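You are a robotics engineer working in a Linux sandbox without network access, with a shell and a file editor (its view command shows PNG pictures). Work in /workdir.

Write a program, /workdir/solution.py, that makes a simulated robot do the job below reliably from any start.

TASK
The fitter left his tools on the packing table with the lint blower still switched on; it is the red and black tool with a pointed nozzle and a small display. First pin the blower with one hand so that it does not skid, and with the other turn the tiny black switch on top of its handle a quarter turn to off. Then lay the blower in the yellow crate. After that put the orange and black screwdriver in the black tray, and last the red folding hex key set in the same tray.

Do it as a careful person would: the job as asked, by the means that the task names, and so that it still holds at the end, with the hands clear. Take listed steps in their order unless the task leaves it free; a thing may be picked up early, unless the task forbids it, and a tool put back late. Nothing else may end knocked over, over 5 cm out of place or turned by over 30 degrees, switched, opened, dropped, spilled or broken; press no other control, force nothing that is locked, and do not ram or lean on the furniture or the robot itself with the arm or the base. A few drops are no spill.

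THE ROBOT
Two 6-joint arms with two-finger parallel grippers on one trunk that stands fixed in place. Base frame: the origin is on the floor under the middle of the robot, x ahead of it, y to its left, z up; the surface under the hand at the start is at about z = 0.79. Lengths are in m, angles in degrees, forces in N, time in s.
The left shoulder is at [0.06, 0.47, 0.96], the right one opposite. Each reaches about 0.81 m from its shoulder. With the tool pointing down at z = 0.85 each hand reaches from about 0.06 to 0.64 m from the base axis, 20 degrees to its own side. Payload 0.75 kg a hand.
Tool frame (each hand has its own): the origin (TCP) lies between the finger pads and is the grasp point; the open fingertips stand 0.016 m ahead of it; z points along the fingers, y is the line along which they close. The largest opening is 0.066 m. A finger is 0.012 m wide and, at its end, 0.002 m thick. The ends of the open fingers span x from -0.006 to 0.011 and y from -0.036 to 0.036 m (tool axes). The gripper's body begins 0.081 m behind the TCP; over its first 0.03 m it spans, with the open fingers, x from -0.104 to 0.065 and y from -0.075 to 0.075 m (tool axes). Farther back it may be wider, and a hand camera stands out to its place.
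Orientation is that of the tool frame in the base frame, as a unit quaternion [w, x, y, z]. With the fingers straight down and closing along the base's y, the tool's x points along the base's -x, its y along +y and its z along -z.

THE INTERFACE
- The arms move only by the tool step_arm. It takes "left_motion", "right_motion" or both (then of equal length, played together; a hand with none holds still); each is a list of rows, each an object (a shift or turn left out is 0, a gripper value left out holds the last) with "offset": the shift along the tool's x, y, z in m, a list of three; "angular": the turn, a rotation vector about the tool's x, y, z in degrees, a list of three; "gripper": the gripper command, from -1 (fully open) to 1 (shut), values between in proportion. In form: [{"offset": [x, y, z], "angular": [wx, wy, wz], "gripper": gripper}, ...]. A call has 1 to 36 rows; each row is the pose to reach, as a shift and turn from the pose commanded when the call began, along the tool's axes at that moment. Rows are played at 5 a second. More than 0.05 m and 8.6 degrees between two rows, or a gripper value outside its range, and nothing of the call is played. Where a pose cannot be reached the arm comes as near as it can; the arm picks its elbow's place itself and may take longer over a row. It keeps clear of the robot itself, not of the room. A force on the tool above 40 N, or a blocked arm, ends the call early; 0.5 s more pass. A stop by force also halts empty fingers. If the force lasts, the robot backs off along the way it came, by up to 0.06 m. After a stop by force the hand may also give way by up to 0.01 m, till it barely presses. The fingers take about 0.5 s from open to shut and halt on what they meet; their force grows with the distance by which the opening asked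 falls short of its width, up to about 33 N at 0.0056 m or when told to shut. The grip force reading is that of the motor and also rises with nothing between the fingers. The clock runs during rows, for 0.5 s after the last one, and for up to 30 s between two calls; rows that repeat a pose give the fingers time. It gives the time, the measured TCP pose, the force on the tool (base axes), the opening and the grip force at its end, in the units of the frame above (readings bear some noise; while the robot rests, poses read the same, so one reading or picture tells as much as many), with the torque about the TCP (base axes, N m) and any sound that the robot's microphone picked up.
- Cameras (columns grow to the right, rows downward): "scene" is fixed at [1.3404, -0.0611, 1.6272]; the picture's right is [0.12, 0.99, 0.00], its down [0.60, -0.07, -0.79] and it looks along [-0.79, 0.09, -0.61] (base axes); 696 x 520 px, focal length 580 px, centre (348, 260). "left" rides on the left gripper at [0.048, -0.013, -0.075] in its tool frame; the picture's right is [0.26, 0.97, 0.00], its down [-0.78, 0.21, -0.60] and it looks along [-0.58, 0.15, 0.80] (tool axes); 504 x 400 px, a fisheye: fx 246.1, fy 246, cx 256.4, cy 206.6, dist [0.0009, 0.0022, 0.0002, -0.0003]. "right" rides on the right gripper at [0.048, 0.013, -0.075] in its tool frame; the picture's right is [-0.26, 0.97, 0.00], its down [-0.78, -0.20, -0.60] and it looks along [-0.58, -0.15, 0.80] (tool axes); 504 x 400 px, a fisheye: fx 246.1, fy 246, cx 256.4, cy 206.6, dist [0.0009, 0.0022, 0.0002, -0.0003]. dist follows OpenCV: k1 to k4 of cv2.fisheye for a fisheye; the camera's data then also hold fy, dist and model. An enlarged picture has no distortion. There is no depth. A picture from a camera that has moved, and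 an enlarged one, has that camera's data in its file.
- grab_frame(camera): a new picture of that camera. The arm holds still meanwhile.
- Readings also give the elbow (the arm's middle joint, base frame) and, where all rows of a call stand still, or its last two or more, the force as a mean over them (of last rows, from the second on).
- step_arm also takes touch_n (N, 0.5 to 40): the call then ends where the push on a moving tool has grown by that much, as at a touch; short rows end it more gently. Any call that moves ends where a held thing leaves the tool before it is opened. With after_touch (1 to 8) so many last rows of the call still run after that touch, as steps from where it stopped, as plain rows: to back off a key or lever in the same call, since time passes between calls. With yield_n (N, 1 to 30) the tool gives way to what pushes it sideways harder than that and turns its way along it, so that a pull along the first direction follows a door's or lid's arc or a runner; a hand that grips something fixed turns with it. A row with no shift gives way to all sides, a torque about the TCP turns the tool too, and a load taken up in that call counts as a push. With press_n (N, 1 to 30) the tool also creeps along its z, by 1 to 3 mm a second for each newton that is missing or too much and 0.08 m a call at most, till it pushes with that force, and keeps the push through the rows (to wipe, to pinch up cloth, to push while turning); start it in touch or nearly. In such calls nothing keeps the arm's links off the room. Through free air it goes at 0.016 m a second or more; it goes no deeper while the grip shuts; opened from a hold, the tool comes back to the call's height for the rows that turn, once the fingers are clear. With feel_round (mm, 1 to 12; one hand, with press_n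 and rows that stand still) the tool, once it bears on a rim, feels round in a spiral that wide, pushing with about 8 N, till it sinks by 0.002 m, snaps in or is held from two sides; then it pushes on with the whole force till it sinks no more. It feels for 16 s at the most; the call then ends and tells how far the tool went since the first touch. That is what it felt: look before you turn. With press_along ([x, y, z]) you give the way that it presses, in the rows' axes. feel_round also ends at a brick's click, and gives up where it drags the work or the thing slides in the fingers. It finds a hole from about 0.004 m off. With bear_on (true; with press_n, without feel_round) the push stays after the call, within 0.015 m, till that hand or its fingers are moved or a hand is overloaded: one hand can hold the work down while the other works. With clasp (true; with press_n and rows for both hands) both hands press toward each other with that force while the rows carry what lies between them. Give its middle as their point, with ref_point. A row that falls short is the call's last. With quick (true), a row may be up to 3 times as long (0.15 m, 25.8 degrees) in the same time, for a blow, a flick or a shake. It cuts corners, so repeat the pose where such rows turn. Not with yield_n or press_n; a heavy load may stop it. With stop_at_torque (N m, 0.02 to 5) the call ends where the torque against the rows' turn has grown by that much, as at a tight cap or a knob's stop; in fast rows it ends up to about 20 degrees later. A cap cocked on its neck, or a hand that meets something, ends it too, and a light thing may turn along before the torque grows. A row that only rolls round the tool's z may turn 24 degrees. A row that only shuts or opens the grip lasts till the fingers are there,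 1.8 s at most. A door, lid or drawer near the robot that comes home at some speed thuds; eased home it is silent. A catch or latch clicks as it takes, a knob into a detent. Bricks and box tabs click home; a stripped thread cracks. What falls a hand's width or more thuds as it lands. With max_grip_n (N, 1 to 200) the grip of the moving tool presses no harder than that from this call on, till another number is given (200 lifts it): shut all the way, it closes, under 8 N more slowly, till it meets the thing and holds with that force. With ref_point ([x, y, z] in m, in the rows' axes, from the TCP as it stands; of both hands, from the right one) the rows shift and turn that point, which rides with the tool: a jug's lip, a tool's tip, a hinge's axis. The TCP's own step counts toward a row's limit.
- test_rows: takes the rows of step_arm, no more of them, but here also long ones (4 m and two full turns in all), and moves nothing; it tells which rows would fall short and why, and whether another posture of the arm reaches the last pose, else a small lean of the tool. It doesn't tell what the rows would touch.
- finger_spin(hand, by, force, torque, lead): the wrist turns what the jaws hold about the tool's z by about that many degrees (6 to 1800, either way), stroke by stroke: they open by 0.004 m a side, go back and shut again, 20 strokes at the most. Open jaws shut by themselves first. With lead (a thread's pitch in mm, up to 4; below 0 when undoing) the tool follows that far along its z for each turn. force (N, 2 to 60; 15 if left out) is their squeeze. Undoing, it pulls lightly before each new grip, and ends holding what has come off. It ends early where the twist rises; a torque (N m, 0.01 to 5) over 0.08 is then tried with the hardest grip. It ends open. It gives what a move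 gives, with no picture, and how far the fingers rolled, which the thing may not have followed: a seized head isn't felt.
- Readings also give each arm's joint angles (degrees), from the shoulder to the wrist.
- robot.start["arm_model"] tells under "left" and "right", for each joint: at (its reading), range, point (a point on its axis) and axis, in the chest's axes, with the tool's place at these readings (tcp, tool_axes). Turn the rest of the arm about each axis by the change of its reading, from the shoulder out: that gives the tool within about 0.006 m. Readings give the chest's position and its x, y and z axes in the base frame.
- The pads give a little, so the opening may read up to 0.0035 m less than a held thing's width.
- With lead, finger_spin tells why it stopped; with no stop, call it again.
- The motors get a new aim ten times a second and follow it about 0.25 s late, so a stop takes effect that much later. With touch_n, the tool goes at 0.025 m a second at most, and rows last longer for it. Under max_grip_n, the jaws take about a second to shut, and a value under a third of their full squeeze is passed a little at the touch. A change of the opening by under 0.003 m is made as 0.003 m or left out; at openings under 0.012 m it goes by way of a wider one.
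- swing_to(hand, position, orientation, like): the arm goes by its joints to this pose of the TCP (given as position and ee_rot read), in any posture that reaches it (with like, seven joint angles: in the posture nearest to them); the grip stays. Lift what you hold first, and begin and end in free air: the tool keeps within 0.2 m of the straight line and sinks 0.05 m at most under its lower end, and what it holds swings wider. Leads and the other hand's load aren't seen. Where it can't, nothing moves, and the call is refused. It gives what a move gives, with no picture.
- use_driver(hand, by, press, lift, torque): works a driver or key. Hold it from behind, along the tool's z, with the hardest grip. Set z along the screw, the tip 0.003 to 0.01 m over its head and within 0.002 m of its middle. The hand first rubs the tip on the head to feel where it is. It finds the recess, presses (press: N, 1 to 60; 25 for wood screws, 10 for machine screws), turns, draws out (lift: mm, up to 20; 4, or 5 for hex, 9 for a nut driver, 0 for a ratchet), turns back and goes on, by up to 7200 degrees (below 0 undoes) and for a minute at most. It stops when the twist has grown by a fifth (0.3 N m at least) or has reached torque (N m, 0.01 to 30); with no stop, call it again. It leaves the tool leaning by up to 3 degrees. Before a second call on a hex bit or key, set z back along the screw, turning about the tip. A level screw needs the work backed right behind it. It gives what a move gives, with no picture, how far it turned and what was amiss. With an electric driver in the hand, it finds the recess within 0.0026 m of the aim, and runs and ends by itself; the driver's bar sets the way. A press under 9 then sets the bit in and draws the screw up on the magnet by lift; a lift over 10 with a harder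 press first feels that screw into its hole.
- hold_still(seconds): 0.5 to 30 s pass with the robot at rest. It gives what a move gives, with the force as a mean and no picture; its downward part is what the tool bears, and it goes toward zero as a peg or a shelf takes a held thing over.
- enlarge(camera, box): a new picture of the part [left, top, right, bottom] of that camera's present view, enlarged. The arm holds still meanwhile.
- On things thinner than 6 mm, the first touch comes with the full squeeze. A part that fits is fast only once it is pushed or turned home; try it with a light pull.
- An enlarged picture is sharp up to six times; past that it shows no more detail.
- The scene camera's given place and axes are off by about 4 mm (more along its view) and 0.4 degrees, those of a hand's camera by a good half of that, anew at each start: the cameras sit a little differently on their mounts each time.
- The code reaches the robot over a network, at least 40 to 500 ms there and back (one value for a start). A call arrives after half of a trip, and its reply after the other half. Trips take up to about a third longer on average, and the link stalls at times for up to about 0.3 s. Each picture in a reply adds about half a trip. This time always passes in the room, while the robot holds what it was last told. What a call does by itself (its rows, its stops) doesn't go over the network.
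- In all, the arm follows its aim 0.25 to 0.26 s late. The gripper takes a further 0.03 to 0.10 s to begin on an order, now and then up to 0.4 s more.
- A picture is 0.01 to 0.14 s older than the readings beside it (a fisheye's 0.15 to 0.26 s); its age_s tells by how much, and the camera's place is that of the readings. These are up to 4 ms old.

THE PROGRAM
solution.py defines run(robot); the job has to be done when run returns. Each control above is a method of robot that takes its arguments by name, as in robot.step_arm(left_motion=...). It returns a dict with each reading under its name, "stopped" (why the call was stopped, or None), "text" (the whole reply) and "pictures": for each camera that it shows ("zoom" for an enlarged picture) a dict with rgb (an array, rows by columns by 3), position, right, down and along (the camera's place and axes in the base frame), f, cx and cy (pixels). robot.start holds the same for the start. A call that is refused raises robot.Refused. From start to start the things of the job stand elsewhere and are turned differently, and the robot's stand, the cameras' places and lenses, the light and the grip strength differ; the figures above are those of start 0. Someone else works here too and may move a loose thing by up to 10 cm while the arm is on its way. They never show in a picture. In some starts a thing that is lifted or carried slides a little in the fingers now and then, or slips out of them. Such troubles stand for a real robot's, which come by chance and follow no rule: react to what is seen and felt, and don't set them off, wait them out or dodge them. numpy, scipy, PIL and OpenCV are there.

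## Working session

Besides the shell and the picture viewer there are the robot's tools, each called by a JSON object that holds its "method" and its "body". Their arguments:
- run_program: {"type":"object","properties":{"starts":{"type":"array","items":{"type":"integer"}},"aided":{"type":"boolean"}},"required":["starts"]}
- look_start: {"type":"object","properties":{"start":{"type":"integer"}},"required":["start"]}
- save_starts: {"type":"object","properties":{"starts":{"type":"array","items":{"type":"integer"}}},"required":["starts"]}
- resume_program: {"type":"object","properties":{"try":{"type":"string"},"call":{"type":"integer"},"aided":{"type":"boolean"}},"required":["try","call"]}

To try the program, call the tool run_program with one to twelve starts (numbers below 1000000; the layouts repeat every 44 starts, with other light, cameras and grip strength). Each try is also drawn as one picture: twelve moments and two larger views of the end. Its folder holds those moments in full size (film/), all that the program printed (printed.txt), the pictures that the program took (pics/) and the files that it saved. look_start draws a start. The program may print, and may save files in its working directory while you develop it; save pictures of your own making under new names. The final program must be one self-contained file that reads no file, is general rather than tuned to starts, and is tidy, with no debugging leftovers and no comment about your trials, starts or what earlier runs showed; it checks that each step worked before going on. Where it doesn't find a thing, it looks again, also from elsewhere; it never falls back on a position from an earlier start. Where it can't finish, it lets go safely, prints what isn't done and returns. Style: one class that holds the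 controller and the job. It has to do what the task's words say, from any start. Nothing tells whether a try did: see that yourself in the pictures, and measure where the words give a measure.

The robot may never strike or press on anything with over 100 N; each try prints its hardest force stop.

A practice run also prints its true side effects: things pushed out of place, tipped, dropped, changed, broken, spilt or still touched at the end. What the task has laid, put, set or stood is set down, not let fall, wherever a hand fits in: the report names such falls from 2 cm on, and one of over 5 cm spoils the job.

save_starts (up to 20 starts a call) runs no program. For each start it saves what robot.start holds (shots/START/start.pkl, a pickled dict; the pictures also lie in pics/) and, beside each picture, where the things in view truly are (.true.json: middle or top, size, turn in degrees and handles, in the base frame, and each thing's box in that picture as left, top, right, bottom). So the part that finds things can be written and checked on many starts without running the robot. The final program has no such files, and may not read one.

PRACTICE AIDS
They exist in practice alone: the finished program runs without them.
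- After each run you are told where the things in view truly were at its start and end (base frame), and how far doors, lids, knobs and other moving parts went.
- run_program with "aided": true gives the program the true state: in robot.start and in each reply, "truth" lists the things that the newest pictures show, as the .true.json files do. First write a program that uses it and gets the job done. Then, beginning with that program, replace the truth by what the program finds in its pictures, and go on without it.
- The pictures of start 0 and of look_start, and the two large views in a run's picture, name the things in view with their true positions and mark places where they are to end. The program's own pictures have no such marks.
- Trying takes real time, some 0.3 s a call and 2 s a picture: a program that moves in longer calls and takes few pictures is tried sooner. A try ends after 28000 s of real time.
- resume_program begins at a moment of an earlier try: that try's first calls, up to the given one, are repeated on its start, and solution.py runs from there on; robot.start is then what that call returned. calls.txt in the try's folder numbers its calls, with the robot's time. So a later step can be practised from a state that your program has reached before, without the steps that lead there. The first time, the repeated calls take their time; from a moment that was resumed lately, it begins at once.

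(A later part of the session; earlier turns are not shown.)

View /workdir/runs/051_start5055/film.png

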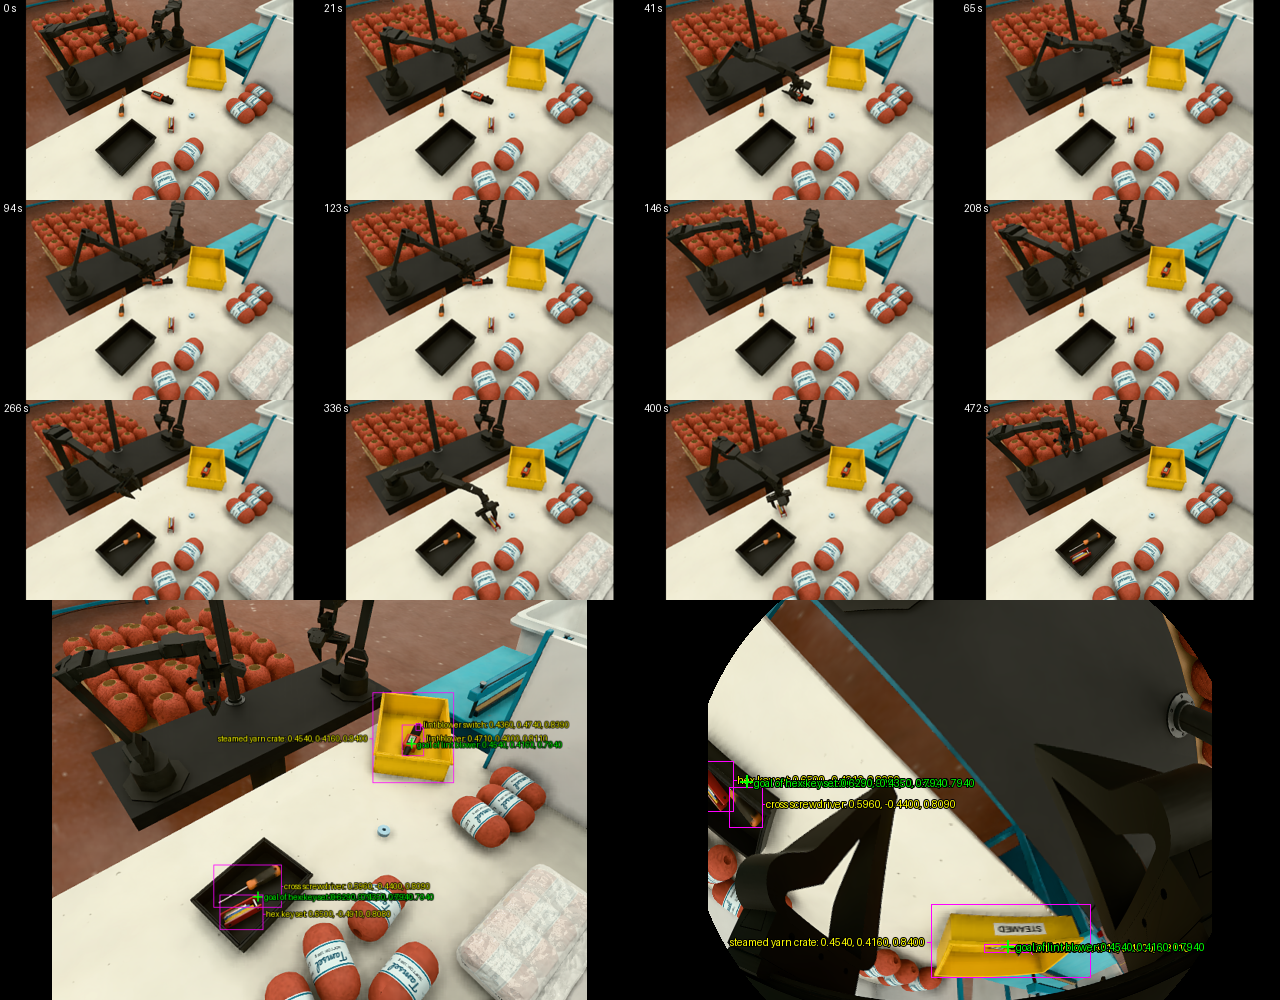

